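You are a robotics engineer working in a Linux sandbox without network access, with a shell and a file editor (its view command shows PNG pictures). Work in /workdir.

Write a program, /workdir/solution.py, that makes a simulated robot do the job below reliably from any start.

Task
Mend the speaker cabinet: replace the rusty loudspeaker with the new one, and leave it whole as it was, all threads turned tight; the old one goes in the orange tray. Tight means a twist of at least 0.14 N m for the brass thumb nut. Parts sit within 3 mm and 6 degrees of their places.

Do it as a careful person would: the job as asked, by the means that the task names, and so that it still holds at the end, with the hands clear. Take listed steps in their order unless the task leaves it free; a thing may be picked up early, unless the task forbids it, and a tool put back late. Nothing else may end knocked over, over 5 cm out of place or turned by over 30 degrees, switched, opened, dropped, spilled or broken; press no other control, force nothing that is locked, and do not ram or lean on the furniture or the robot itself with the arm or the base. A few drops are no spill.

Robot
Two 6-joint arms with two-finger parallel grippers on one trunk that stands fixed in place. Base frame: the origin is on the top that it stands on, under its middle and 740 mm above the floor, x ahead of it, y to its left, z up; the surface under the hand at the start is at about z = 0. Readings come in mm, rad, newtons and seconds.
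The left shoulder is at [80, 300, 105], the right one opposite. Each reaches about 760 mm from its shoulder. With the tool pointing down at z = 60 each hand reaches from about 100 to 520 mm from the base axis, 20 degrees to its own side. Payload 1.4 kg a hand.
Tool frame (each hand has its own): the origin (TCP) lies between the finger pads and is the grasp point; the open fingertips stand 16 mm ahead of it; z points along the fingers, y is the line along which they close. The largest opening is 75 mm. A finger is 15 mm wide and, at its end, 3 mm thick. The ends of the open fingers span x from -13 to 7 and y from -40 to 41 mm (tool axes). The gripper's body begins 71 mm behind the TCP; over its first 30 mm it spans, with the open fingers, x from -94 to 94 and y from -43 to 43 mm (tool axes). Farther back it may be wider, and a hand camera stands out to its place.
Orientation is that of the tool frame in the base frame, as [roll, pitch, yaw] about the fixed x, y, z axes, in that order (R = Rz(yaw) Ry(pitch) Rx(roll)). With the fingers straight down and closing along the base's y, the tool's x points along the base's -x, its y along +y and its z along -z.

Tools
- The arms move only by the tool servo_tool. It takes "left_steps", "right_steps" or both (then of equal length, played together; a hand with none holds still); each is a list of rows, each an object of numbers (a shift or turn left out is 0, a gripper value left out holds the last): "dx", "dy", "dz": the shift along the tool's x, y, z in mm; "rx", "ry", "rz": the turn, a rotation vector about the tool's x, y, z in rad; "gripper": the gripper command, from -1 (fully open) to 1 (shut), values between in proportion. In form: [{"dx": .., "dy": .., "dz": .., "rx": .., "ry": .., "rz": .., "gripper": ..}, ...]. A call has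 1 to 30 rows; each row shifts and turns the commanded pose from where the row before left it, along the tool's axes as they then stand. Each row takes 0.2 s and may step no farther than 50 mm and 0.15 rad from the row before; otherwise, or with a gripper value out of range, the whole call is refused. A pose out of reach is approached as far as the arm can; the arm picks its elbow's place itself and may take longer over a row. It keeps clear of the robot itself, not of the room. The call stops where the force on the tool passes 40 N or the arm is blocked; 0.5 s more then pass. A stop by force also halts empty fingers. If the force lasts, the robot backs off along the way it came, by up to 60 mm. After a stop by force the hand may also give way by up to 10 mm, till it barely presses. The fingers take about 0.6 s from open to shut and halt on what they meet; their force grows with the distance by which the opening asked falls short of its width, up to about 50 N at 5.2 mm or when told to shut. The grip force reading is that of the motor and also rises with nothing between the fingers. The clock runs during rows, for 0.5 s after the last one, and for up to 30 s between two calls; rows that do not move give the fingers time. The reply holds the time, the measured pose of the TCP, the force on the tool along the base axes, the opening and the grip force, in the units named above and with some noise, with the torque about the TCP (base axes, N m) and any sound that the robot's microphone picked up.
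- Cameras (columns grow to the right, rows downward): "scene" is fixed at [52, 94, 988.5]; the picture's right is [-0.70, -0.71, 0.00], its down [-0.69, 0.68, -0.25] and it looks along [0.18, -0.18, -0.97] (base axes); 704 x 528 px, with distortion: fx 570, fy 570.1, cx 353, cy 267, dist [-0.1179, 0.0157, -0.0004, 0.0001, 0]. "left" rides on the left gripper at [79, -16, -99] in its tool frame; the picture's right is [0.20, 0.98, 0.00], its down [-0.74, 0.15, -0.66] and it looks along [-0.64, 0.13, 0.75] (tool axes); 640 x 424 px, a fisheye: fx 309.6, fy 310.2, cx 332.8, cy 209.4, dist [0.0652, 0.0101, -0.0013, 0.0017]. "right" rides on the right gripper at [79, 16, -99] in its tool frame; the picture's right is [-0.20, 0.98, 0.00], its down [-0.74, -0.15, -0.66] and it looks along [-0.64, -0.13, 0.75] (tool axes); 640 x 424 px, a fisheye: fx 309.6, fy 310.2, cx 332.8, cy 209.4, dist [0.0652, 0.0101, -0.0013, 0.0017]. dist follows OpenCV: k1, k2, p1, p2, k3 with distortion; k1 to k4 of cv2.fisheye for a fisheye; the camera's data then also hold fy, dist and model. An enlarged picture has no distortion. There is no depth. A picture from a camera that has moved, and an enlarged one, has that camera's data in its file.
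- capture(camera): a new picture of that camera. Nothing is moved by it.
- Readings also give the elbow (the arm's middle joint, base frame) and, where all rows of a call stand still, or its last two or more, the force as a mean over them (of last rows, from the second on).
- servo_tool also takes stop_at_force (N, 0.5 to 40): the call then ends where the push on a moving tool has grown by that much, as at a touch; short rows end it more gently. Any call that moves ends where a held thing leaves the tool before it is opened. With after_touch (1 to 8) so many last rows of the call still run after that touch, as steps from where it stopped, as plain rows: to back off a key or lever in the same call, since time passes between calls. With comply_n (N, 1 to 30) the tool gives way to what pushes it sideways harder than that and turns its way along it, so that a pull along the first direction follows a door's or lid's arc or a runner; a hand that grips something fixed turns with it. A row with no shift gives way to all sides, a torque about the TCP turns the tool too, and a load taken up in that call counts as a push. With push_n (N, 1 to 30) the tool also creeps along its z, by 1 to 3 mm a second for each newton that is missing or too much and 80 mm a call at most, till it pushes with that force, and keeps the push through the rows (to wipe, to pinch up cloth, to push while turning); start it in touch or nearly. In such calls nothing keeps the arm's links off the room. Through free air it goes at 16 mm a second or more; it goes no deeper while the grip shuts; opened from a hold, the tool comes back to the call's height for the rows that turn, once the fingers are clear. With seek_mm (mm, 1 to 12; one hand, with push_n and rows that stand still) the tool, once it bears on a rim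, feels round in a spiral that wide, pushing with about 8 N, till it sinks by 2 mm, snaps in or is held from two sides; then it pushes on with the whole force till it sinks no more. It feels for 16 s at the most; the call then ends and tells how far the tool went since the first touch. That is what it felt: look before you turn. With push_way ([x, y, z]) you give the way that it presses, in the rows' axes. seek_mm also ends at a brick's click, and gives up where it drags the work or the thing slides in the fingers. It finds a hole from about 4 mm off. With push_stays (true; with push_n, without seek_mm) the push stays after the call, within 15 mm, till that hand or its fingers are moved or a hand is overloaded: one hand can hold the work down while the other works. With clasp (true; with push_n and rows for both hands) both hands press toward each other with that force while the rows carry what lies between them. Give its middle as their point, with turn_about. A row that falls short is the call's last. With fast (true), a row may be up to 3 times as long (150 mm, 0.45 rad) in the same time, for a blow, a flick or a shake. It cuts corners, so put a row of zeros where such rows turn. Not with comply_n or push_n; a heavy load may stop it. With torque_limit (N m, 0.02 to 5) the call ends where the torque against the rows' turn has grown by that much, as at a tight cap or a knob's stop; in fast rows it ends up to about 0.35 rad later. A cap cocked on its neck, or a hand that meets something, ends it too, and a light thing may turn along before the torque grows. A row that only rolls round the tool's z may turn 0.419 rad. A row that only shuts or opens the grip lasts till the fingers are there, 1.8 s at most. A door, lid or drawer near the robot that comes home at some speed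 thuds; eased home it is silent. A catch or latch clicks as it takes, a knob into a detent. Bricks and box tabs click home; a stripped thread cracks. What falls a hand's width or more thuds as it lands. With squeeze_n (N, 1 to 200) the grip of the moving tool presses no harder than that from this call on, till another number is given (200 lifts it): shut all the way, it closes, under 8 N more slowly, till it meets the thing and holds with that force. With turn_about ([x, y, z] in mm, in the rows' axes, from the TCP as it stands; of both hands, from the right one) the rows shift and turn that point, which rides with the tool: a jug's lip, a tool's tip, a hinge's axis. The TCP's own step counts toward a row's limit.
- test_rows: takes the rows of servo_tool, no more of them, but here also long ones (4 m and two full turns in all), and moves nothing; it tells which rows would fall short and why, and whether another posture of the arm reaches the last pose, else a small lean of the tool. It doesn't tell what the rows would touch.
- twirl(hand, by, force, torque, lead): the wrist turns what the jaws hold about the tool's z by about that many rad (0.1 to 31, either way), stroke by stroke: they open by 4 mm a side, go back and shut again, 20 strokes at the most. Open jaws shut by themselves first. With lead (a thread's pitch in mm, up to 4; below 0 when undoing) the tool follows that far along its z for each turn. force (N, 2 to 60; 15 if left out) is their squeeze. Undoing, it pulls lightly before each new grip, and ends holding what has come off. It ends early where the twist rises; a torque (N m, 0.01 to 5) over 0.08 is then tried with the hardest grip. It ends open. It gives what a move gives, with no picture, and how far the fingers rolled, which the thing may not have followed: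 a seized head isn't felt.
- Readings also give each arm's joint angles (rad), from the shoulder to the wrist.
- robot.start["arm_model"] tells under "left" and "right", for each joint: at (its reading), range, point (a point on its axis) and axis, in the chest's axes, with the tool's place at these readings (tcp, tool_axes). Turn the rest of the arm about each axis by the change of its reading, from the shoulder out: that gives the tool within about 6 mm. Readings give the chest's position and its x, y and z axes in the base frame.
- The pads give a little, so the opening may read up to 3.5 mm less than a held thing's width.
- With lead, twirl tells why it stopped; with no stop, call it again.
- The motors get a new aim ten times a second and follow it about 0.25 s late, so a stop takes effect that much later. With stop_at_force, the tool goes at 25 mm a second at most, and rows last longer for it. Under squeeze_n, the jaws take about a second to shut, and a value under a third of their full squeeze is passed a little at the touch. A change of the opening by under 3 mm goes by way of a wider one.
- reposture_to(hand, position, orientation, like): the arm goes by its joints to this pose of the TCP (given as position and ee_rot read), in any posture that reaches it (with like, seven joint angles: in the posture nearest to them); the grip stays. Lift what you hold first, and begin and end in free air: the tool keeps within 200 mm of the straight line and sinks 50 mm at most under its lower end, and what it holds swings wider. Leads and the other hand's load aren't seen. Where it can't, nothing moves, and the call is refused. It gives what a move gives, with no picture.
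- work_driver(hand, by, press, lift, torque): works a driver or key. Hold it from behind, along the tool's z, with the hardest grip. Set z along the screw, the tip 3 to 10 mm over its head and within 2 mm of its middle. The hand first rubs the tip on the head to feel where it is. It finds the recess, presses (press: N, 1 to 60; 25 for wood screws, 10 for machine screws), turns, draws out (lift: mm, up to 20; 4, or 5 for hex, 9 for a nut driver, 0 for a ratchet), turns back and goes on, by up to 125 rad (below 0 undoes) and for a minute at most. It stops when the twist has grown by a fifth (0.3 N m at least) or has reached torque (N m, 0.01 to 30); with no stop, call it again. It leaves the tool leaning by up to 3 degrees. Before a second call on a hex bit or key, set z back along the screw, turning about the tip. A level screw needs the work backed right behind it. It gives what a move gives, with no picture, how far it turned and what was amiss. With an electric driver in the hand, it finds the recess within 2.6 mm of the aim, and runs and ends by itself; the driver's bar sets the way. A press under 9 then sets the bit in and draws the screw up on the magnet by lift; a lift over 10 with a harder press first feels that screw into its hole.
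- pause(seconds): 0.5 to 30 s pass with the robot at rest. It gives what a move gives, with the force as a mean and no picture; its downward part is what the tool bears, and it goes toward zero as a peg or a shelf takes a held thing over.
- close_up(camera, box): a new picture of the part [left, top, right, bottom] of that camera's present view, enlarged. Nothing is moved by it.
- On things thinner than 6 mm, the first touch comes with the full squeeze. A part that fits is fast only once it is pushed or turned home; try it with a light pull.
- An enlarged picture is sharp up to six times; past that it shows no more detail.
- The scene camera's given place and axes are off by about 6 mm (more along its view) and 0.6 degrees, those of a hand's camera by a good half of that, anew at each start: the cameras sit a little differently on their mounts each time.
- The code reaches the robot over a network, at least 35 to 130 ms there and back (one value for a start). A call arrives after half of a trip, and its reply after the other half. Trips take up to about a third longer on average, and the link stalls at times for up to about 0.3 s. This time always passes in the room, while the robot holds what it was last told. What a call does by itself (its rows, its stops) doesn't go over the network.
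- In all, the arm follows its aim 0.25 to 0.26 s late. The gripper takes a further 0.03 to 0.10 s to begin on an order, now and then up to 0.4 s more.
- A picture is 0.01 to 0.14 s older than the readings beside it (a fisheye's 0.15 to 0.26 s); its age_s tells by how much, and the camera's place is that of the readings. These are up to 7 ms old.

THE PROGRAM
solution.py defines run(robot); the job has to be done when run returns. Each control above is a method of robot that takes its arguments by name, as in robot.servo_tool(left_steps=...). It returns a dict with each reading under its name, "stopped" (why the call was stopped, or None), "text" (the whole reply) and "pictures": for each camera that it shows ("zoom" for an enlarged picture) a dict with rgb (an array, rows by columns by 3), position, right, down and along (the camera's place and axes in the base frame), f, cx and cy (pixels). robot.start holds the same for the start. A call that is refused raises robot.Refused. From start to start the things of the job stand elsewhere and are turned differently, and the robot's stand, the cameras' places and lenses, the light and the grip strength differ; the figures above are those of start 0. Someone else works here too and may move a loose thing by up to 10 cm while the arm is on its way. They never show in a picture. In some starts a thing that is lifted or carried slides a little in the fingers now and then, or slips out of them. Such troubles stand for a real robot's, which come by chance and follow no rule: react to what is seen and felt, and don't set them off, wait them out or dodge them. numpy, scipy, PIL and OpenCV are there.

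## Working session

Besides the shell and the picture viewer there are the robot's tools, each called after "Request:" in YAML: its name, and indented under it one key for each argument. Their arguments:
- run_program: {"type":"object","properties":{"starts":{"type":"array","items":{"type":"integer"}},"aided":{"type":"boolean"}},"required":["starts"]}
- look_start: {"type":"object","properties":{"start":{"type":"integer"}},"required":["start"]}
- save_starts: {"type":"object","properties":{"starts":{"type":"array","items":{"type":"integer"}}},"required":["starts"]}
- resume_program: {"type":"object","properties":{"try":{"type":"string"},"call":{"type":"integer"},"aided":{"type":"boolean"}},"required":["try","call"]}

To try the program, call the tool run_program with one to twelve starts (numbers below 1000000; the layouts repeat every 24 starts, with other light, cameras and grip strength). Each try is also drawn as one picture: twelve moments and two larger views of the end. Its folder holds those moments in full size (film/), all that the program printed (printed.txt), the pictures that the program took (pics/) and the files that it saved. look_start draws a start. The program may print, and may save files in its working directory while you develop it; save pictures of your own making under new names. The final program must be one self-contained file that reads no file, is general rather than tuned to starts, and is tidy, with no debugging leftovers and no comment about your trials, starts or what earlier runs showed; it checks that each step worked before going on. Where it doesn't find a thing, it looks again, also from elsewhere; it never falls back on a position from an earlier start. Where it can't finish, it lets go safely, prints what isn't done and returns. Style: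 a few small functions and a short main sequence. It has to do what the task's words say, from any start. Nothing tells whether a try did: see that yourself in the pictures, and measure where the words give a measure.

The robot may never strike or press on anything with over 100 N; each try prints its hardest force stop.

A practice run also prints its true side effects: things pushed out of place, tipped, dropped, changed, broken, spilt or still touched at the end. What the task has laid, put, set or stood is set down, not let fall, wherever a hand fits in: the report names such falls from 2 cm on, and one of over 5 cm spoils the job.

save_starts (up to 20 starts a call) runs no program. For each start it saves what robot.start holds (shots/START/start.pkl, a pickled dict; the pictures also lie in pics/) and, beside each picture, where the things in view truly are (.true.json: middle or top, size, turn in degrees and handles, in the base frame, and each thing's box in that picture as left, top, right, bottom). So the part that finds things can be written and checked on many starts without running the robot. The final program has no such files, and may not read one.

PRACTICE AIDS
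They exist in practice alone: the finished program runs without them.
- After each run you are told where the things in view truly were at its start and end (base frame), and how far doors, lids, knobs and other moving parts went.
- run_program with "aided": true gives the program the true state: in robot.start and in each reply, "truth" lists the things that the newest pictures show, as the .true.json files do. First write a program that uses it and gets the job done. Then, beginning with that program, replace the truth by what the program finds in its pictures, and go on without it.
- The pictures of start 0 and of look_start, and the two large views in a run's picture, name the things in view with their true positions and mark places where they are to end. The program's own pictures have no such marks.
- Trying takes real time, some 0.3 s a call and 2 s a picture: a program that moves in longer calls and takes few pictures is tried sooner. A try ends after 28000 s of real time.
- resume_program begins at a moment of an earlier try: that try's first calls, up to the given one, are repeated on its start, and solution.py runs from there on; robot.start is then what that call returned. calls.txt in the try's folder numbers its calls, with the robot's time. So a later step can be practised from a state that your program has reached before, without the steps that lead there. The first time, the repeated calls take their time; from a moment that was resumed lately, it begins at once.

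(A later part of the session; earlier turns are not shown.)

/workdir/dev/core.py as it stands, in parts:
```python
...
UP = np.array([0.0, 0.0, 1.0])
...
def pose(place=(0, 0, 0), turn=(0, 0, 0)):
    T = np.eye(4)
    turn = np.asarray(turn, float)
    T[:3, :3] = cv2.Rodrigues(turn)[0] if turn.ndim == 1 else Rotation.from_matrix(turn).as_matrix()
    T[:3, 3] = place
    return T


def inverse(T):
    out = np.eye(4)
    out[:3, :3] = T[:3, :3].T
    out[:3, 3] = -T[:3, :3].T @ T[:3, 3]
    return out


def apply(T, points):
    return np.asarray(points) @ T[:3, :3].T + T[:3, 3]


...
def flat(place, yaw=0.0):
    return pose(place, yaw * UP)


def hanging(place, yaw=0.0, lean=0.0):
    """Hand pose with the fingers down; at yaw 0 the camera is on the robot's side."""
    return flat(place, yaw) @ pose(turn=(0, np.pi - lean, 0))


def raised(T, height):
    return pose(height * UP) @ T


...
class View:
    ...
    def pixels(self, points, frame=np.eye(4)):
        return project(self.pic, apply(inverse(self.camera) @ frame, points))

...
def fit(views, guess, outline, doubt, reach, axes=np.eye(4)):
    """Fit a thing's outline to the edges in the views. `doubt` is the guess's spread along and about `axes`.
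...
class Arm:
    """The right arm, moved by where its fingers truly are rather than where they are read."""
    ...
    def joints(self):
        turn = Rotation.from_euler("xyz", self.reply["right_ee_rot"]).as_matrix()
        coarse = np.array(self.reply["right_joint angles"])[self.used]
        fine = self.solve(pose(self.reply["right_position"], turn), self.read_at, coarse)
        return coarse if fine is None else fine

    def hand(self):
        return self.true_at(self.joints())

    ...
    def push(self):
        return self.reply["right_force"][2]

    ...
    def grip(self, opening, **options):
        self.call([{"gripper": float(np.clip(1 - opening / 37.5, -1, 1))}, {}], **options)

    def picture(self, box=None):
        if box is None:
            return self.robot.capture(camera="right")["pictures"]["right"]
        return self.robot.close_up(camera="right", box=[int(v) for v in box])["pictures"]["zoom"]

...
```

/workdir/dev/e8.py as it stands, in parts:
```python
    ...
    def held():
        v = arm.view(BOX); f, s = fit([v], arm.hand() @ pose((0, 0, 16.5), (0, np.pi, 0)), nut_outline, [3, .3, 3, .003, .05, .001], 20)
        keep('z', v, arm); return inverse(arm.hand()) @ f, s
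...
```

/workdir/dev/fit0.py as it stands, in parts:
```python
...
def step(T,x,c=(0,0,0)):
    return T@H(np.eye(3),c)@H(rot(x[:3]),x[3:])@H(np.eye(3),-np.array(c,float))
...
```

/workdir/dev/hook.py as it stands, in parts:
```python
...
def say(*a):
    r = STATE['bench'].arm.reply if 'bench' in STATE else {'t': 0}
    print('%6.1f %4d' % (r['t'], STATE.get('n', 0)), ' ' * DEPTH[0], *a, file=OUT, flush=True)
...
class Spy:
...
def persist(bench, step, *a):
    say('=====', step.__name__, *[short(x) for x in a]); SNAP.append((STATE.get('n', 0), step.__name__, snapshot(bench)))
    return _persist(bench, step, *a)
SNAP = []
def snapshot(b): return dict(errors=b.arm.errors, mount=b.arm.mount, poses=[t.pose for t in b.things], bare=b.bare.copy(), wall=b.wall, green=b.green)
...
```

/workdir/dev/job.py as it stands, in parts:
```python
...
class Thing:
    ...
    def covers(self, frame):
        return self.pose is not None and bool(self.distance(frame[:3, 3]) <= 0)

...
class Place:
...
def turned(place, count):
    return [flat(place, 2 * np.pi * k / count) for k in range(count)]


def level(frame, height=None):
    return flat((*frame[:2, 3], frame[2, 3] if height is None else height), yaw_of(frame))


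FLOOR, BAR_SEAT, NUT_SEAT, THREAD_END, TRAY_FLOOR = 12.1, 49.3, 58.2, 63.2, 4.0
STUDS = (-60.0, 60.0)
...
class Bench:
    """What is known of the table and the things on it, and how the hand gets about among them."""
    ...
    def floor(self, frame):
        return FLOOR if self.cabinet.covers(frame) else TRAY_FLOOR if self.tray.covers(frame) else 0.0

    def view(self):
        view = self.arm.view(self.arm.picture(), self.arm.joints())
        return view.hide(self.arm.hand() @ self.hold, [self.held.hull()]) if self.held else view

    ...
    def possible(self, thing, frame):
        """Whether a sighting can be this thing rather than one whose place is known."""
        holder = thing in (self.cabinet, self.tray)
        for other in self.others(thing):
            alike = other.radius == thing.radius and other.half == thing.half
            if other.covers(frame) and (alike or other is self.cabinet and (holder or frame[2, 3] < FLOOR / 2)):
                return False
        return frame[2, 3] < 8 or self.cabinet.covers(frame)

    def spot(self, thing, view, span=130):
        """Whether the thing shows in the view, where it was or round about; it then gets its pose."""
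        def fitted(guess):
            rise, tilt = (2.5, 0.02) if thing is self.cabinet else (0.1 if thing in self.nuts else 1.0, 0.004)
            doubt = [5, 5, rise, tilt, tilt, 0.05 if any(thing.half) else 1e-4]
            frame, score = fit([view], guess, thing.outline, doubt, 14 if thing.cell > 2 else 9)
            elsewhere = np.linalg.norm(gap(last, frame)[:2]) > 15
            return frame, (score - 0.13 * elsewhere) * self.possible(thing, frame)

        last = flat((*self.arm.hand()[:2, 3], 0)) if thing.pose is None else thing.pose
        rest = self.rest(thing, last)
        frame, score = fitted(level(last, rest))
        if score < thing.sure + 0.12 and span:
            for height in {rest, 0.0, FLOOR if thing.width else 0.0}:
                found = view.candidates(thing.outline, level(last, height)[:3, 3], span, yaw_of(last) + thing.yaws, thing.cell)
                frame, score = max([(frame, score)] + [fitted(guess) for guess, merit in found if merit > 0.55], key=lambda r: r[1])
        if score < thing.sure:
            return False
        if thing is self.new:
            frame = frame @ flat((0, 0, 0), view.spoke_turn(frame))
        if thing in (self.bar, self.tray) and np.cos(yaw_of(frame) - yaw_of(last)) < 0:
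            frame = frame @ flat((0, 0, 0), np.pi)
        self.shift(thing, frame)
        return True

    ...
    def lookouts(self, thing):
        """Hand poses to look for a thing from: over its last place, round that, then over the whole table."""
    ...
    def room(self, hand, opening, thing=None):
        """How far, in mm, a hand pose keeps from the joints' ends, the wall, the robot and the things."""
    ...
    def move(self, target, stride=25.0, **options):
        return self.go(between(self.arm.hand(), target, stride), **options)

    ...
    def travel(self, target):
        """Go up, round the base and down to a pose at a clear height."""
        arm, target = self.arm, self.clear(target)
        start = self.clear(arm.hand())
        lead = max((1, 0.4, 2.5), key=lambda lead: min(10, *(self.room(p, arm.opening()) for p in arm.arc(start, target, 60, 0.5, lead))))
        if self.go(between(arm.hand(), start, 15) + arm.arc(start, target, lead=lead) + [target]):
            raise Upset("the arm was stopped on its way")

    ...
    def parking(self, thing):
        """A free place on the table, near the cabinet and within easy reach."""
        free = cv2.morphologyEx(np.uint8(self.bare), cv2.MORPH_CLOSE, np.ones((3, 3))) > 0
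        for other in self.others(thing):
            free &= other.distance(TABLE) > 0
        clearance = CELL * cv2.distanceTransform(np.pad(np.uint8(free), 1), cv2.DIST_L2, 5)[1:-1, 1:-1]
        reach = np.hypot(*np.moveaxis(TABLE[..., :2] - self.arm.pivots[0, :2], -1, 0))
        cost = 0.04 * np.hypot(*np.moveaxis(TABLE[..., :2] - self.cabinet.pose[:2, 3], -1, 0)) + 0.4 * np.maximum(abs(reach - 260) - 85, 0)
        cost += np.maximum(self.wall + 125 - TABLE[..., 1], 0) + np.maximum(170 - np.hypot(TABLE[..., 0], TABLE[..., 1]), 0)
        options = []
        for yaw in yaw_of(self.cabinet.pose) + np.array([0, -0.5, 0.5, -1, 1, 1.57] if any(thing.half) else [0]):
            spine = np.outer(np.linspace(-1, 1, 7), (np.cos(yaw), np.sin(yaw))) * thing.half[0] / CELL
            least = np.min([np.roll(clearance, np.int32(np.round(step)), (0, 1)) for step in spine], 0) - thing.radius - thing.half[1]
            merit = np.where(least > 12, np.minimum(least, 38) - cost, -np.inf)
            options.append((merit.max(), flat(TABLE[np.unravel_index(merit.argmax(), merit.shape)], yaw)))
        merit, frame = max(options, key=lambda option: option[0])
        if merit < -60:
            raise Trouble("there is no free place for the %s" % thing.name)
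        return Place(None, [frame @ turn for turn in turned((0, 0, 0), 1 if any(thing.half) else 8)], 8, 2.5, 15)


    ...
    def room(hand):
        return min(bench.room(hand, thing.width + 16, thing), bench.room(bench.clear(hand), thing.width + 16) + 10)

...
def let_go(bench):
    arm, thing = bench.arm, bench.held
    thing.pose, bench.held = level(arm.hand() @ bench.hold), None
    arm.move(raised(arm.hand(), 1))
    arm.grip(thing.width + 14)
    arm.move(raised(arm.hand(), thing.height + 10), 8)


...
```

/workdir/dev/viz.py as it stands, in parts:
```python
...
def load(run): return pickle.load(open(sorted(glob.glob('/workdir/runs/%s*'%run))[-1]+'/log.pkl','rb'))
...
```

View /workdir/v/b.png

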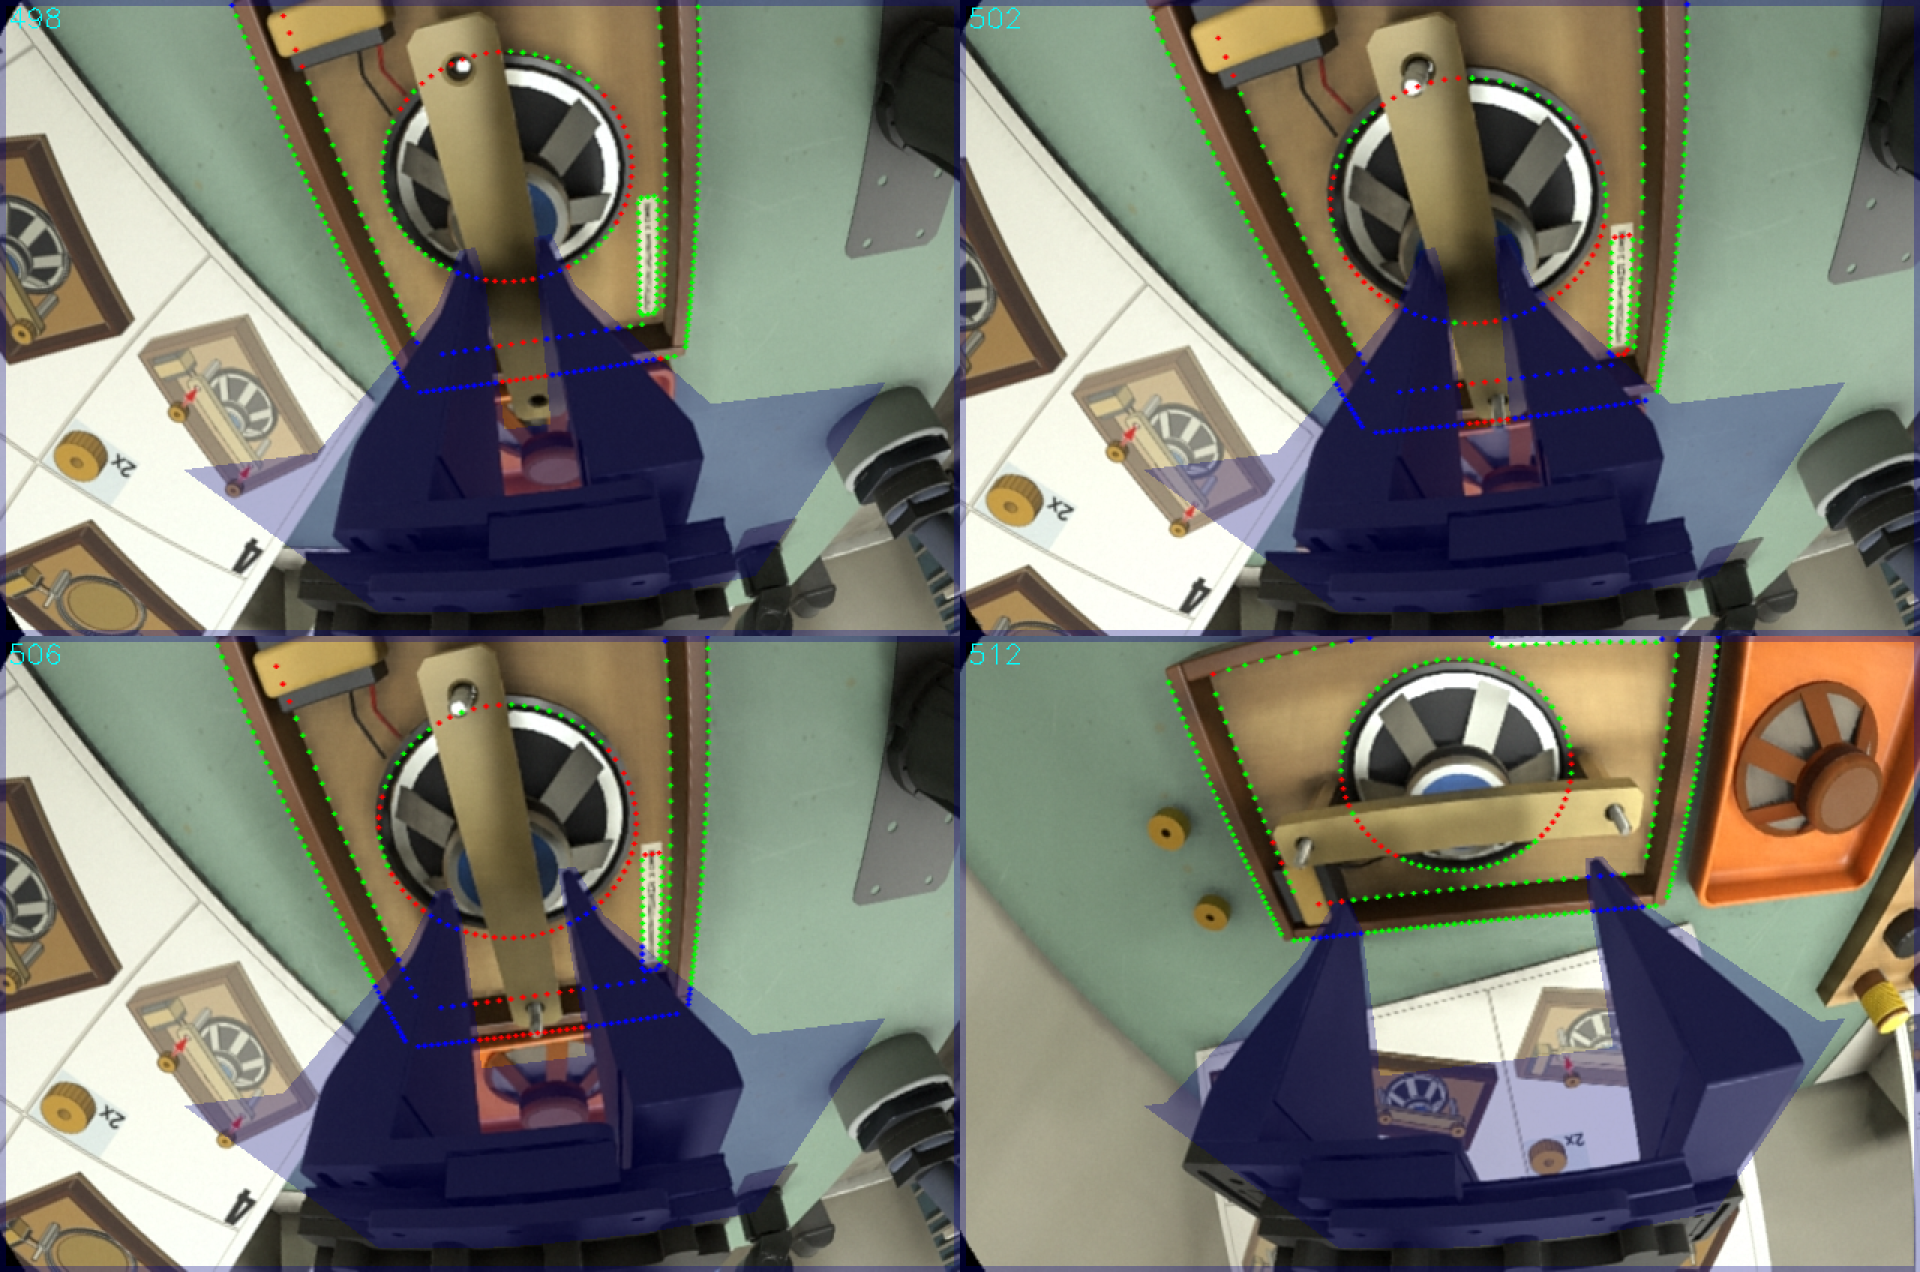

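```bash
cd /workdir/dev; cp core.py core_v3.py; cp job.py job_v3.py
python3 - <<'E'
import re
s=open('job.py').read()
s=s.replace("""        def fitted(guess):
            rise, tilt = (2.5, 0.02) if thing is self.cabinet else (0.1 if thing in self.nuts else 1.0, 0.004)
            doubt = [5, 5, rise, tilt, tilt, 0.05 if any(thing.half) else 1e-4]
            frame, score = fit([view], guess, thing.outline, doubt, 14 if thing.cell > 2 else 9)
""","""        def fitted(guess, reach=14 if thing.cell > 2 else 9):
            rise, tilt = (2.5, 0.02) if thing is self.cabinet else (0.1 if thing in self.nuts else 1.0, 0.004)
            doubt = [5, 5, rise, tilt, tilt, 0.05 if any(thing.half) else 1e-4]
            frame, score = fit([view], guess, thing.outline, doubt, reach)
""")
s=s.replace("""        frame, score = fitted(level(last, rest))
""","""        frame, score = max(fitted(level(last, rest)), fitted(last, 4), key=lambda result: result[1])
""")
s=s.replace("return frame[2, 3] < 8 or self.cabinet.covers(frame)","return frame[2, 3] < self.floor(frame) + 9 or self.cabinet.covers(frame)")
s=s.replace("turned((0, 0, 0), 1 if any(thing.half) else 8)","turned((0, 0, 0), 2 if any(thing.half) else 8)")
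s=s.replace("""    arm.move(raised(arm.hand(), 1))
""","""    for _ in range(6):
        arm.move(raised(arm.hand(), 1.2))
        if arm.push() < 5:
            break
""")
open('job.py','w').write(s)
E
python3 - <<'E'
import json,glob
for f in glob.glob('/workdir/shots/0/pics/*scene.true.json'):
    for t in json.load(open(f))['things']: print(t)
E
grep -n "true" ../runs/024_start20/trace.txt | tail -3 | cut -c1-250; cat viz.py
```

```text
{'name': 'speaker cabinet', 'centre': [289.0, -101.0, 36.0], 'size': [210.0, 150.0, 71.0], 'yaw': -78.0, 'tilt': 0, 'foot_top_z': [0.0, 71.0], 'box': [267, 167, 403, 310]}
{'name': 'new loudspeaker', 'centre': [229.0, -344.0, 19.0], 'size': [92.0, 92.0, 38.0], 'yaw': 179.0, 'tilt': 0, 'foot_top_z': [0.0, 38.0], 'box': [428, 152, 478, 198]}
{'name': 'clamp bar', 'centre': [289.0, -101.0, 53.0], 'size': [142.0, 20.0, 9.0], 'yaw': -78.0, 'tilt': 0, 'foot_top_z': [49.0, 58.0], 'box': [308, 200, 362, 268]}
{'name': 'brass thumb nut', 'centre': [277.0, -42.0, 64.0], 'size': [22.0, 22.0, 13.0], 'yaw': -78.0, 'tilt': 0, 'foot_top_z': [58.0, 71.0], 'box': [308, 250, 321, 264]}
{'name': 'brass thumb nut', 'centre': [301.0, -160.0, 64.0], 'size': [22.0, 22.0, 13.0], 'yaw': -78.0, 'tilt': 0, 'foot_top_z': [58.0, 71.0], 'box': [349, 195, 361, 208]}
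{'name': 'rusty loudspeaker', 'centre': [289.0, -101.0, 30.0], 'size': [92.0, 92.0, 38.0], 'yaw': -78.0, 'tilt': 0, 'foot_top_z': [11.0, 49.0], 'box': [310, 213, 362, 263]}
{'name': 'orange tray', 'top': [285.0, 97.0, 4.0], 'size': [120.0, 150.0], 'yaw': -90.0}
{'name': 'purple coil', 'centre': [412.0, 300.0, 36.0], 'size': [31.0, 31.0, 61.0], 'yaw': -80.0, 'tilt': 0, 'foot_top_z': [5.0, 66.0], 'box': [99, 332, 127, 354]}
{'name': 'fuse plug', 'centre': [348.0, 300.0, 23.0], 'size': [32.0, 16.0, 35.0], 'yaw': -90.0, 'tilt': 0, 'foot_top_z': [5.0, 40.0], 'box': [128, 361, 151, 381]}
{'name': 'green coil', 'centre': [476.0, 300.0, 36.0], 'size': [31.0, 31.0, 61.0], 'yaw': -65.0, 'tilt': 0, 'foot_top_z': [5.0, 66.0], 'box': [88, 305, 104, 327]}
{'name': 'black fluted knob', 'centre': [412.0, 230.0, 30.0], 'size': [38.0, 38.0, 19.0], 'yaw': -90.0, 'tilt': 0, 'foot_top_z': [20.0, 39.0], 'box': [135, 304, 160, 327]}
{'name': 'voltage plug', 'centre': [348.0, 230.0, 23.0], 'size': [32.0, 16.0, 35.0], 'yaw': -90.0, 'tilt': 0, 'foot_top_z': [5.0, 40.0], 'box': [160, 332, 181, 353]}
{'name': 'coil block', 'centre': [350.0, 265.0, 10.0], 'size': [130.0, 316.0, 20.0], 'yaw': -90.0, 'tilt': 0, 'foot_top_z': [0.0, 20.0], 'box': [84, 267, 249, 454]}
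{'name': 'yellow coil', 'centre': [476.0, 230.0, 36.0], 'size': [31.0, 31.0, 61.0], 'yaw': -110.0, 'tilt': 0, 'foot_top_z': [5.0, 66.0], 'box': [107, 276, 134, 299]}
{'name': 'dial bulb', 'centre': [284.0, 300.0, 27.0], 'size': [15.0, 15.0, 32.0], 'yaw': -90.0, 'tilt': 0, 'foot_top_z': [11.0, 43.0], 'box': [158, 394, 169, 404]}
{'name': 'dial bulb', 'centre': [284.0, 230.0, 27.0], 'size': [15.0, 15.0, 32.0], 'yaw': -90.0, 'tilt': 0, 'foot_top_z': [11.0, 43.0], 'box': [189, 366, 200, 375]}
303: 379.6  310    < spot nut  = True [0.87] [ 239.9 -214.4   -0.    45.1] true [239.0, -210.0, 7.0] -123.0 tilt 180
305: 380.9  312    < spot nut  = True [0.87] [ 239.9 -214.2   -0.    45.1] true [239.0, -210.0, 7.0] -123.0 tilt 180
307: 382.4  314    < spot nut  = True [0.88] [ 239.9 -214.3   -0.    45.1] true [239.0, -210.0, 7.0] -123.0 tilt 180
from core import *
import pickle,glob
np.set_printoptions(precision=2,suppress=True,linewidth=200)
def load(run): return pickle.load(open(sorted(glob.glob('/workdir/runs/%s*'%run))[-1]+'/log.pkl','rb'))
def view_of(l): return View(l['pic'],l['camera']).hide(l['hand'],hand_hulls(l['opening']))
def draw(v,f,outline,im=None,s=1,reach=4):
    if im is None:
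        im=v.pic['rgb'][:,:,::-1].copy();im[v.clear==0]=im[v.clear==0]*.7+[40,0,0]
        im=cv2.resize(im,None,fx=s,fy=s)
    o=outline(apply(inverse(f),v.camera[:3,3]));q,n,w,sh=v.edges(f,o,reach);at=v.pixels(o[:,:3],f);m=((at-q)*n).sum(1)
    for u,a,b,c in zip(at,w,m,sh):
        if abs(u).max()<3000: cv2.circle(im,tuple(np.int32(((u+.5)*s-.5)*8)),9,(255,0,0) if not c else (0,255,0) if a>.3 and abs(b)<1.2 else (0,0,255),-1,cv2.LINE_AA,3)
    return im
def sheet(ims,n=3,W=640):
    ims=[cv2.resize(i,None,fx=W/i.shape[1],fy=W/i.shape[1],interpolation=cv2.INTER_AREA) for i in ims]
    h=max(i.shape[0] for i in ims);ims=[np.pad(i,((0,h-i.shape[0]),(0,W-i.shape[1]),(0,0))) for i in ims];n=min(n,len(ims));ims+=[ims[0]*0]*(-len(ims)%n)
    cv2.imwrite('/workdir/v/b.png',np.vstack([np.hstack(ims[k:k+n]) for k in range(0,len(ims),n)]))
```

```bash
cd /workdir/dev; cat > drop.py <<'E'

# ================================================================ DEV ONLY: injected drops, data for fallen things
RNG = np.random.default_rng(int(time.time() * 1e3) % 100000 + __import__('os').getpid())
DROPS = []
_call = Arm.call
def call(self, rows, **o):
    b = STATE['bench']
    if STATE.get('drop') and b.held and len(rows) > 4 and sys._getframe(3).f_code.co_name == 'travel':
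        STATE['drop'] = False; k = int(RNG.uniform(*STATE.get('share', (0, 1))) * len(rows)); rows = [dict(r) for r in rows]
        rows[k]['gripper'] = float(np.clip(1 - (b.held.width + 25) / 37.5, -1, 1)); say('DROP at row', k, 'of', len(rows))
        _call(self, rows, **o); return _call(self, [{'gripper': 1.0}, {}, {}])
    return _call(self, rows, **o)
Arm.call = call
def run(robot):
    try:
        spy = Spy(robot); bench = Bench(spy); cabinet, nuts = bench.cabinet, list(zip(bench.nuts, STUDS)); arm = bench.arm
        persist(bench, Bench.survey)
        for thing, share, step, *a in [(nuts[0][0], (0, .8), take_off, *nuts[0]), (nuts[1][0], (0, .8), take_off, *nuts[1]), (bench.bar, (0.1, .9), park, bench.bar),
                (bench.rusty, (.05, 1), bring, bench.rusty, Place(bench.tray, turned(TRAY_FLOOR * UP, 8), 10, 2.5, 14)),
                (bench.new, (.2, 1), bring, bench.new, Place(cabinet, turned(FLOOR * UP, 6), 9, 0.8, 2.5))]:
            STATE['drop'], STATE['share'] = True, share
            for _ in range(3):
                try: step(bench, *a); break
                except Upset as u:
                    say('upset', u)
                    if not STATE['drop']: break
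            if bench.held: say('still held'); break
            believed = thing.pose; arm.grip(75); bench.travel(hanging((150, -420, 170), -0.9, 0.1)); spy.capture(camera='scene')
            T = [t for t in STATE['truth'] if thing.name in t['name']]
            if thing in bench.nuts:
                other = [n for n in bench.nuts if n is not thing][0]
                T = sorted(T, key=lambda t: -np.hypot(*(other.pose[:2, 3] - t['centre'][:2])))
            if not T: say('FELL', thing.name, 'not in the scene picture'); continue
            t = T[0]; local = apply(inverse(cabinet.pose), t['centre'])
            say('FELL', thing.name, t['centre'], 'in cabinet frame', local, 'tilt', t['tilt'], 'z', t['foot_top_z'], 'believed', believed[:2, 3])
            snap = snapshot(bench); thing.pose = flat((*t['centre'][:2], t['foot_top_z'][0]), np.radians(t['yaw'])); shots = []
            for k, target in zip(range(4), bench.lookouts(thing)):
                if k == 0:
                    for yaw in (-1.2, 1.2):
                        side = target @ flat((0, 0, 0), yaw)
                        if bench.room(side, 75) > 5: bench.travel(side); v = bench.view(); shots.append((v.pic['id'], v.camera, arm.hand()))
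                bench.travel(target); v = bench.view(); shots.append((v.pic['id'], v.camera, arm.hand()))
                if k == 0:
                    c = v.pixels(np.array([t['centre']], float))[0]; r = 60 if thing in bench.nuts else 130
                    p = arm.picture(np.clip(np.r_[c - r, c + r], 0, (640, 424) * 2)); v = arm.view(p, arm.joints()); shots.append((p['id'], v.camera, arm.hand()))
            DROPS.append(dict(index=bench.things.index(thing), truth=t, snap=snap, shots=shots))
    except Exception: say(traceback.format_exc()); print(traceback.format_exc()[-600:])
    finally:
        say('end fmax', STATE.get('fmax')); pickle.dump((LOG, SNAP), open('fits.pkl', 'wb')); pickle.dump(DROPS, open('drops.pkl', 'wb'))
E
./mk core.py job.py hook.py drop.py
```

```text
(no output)
```

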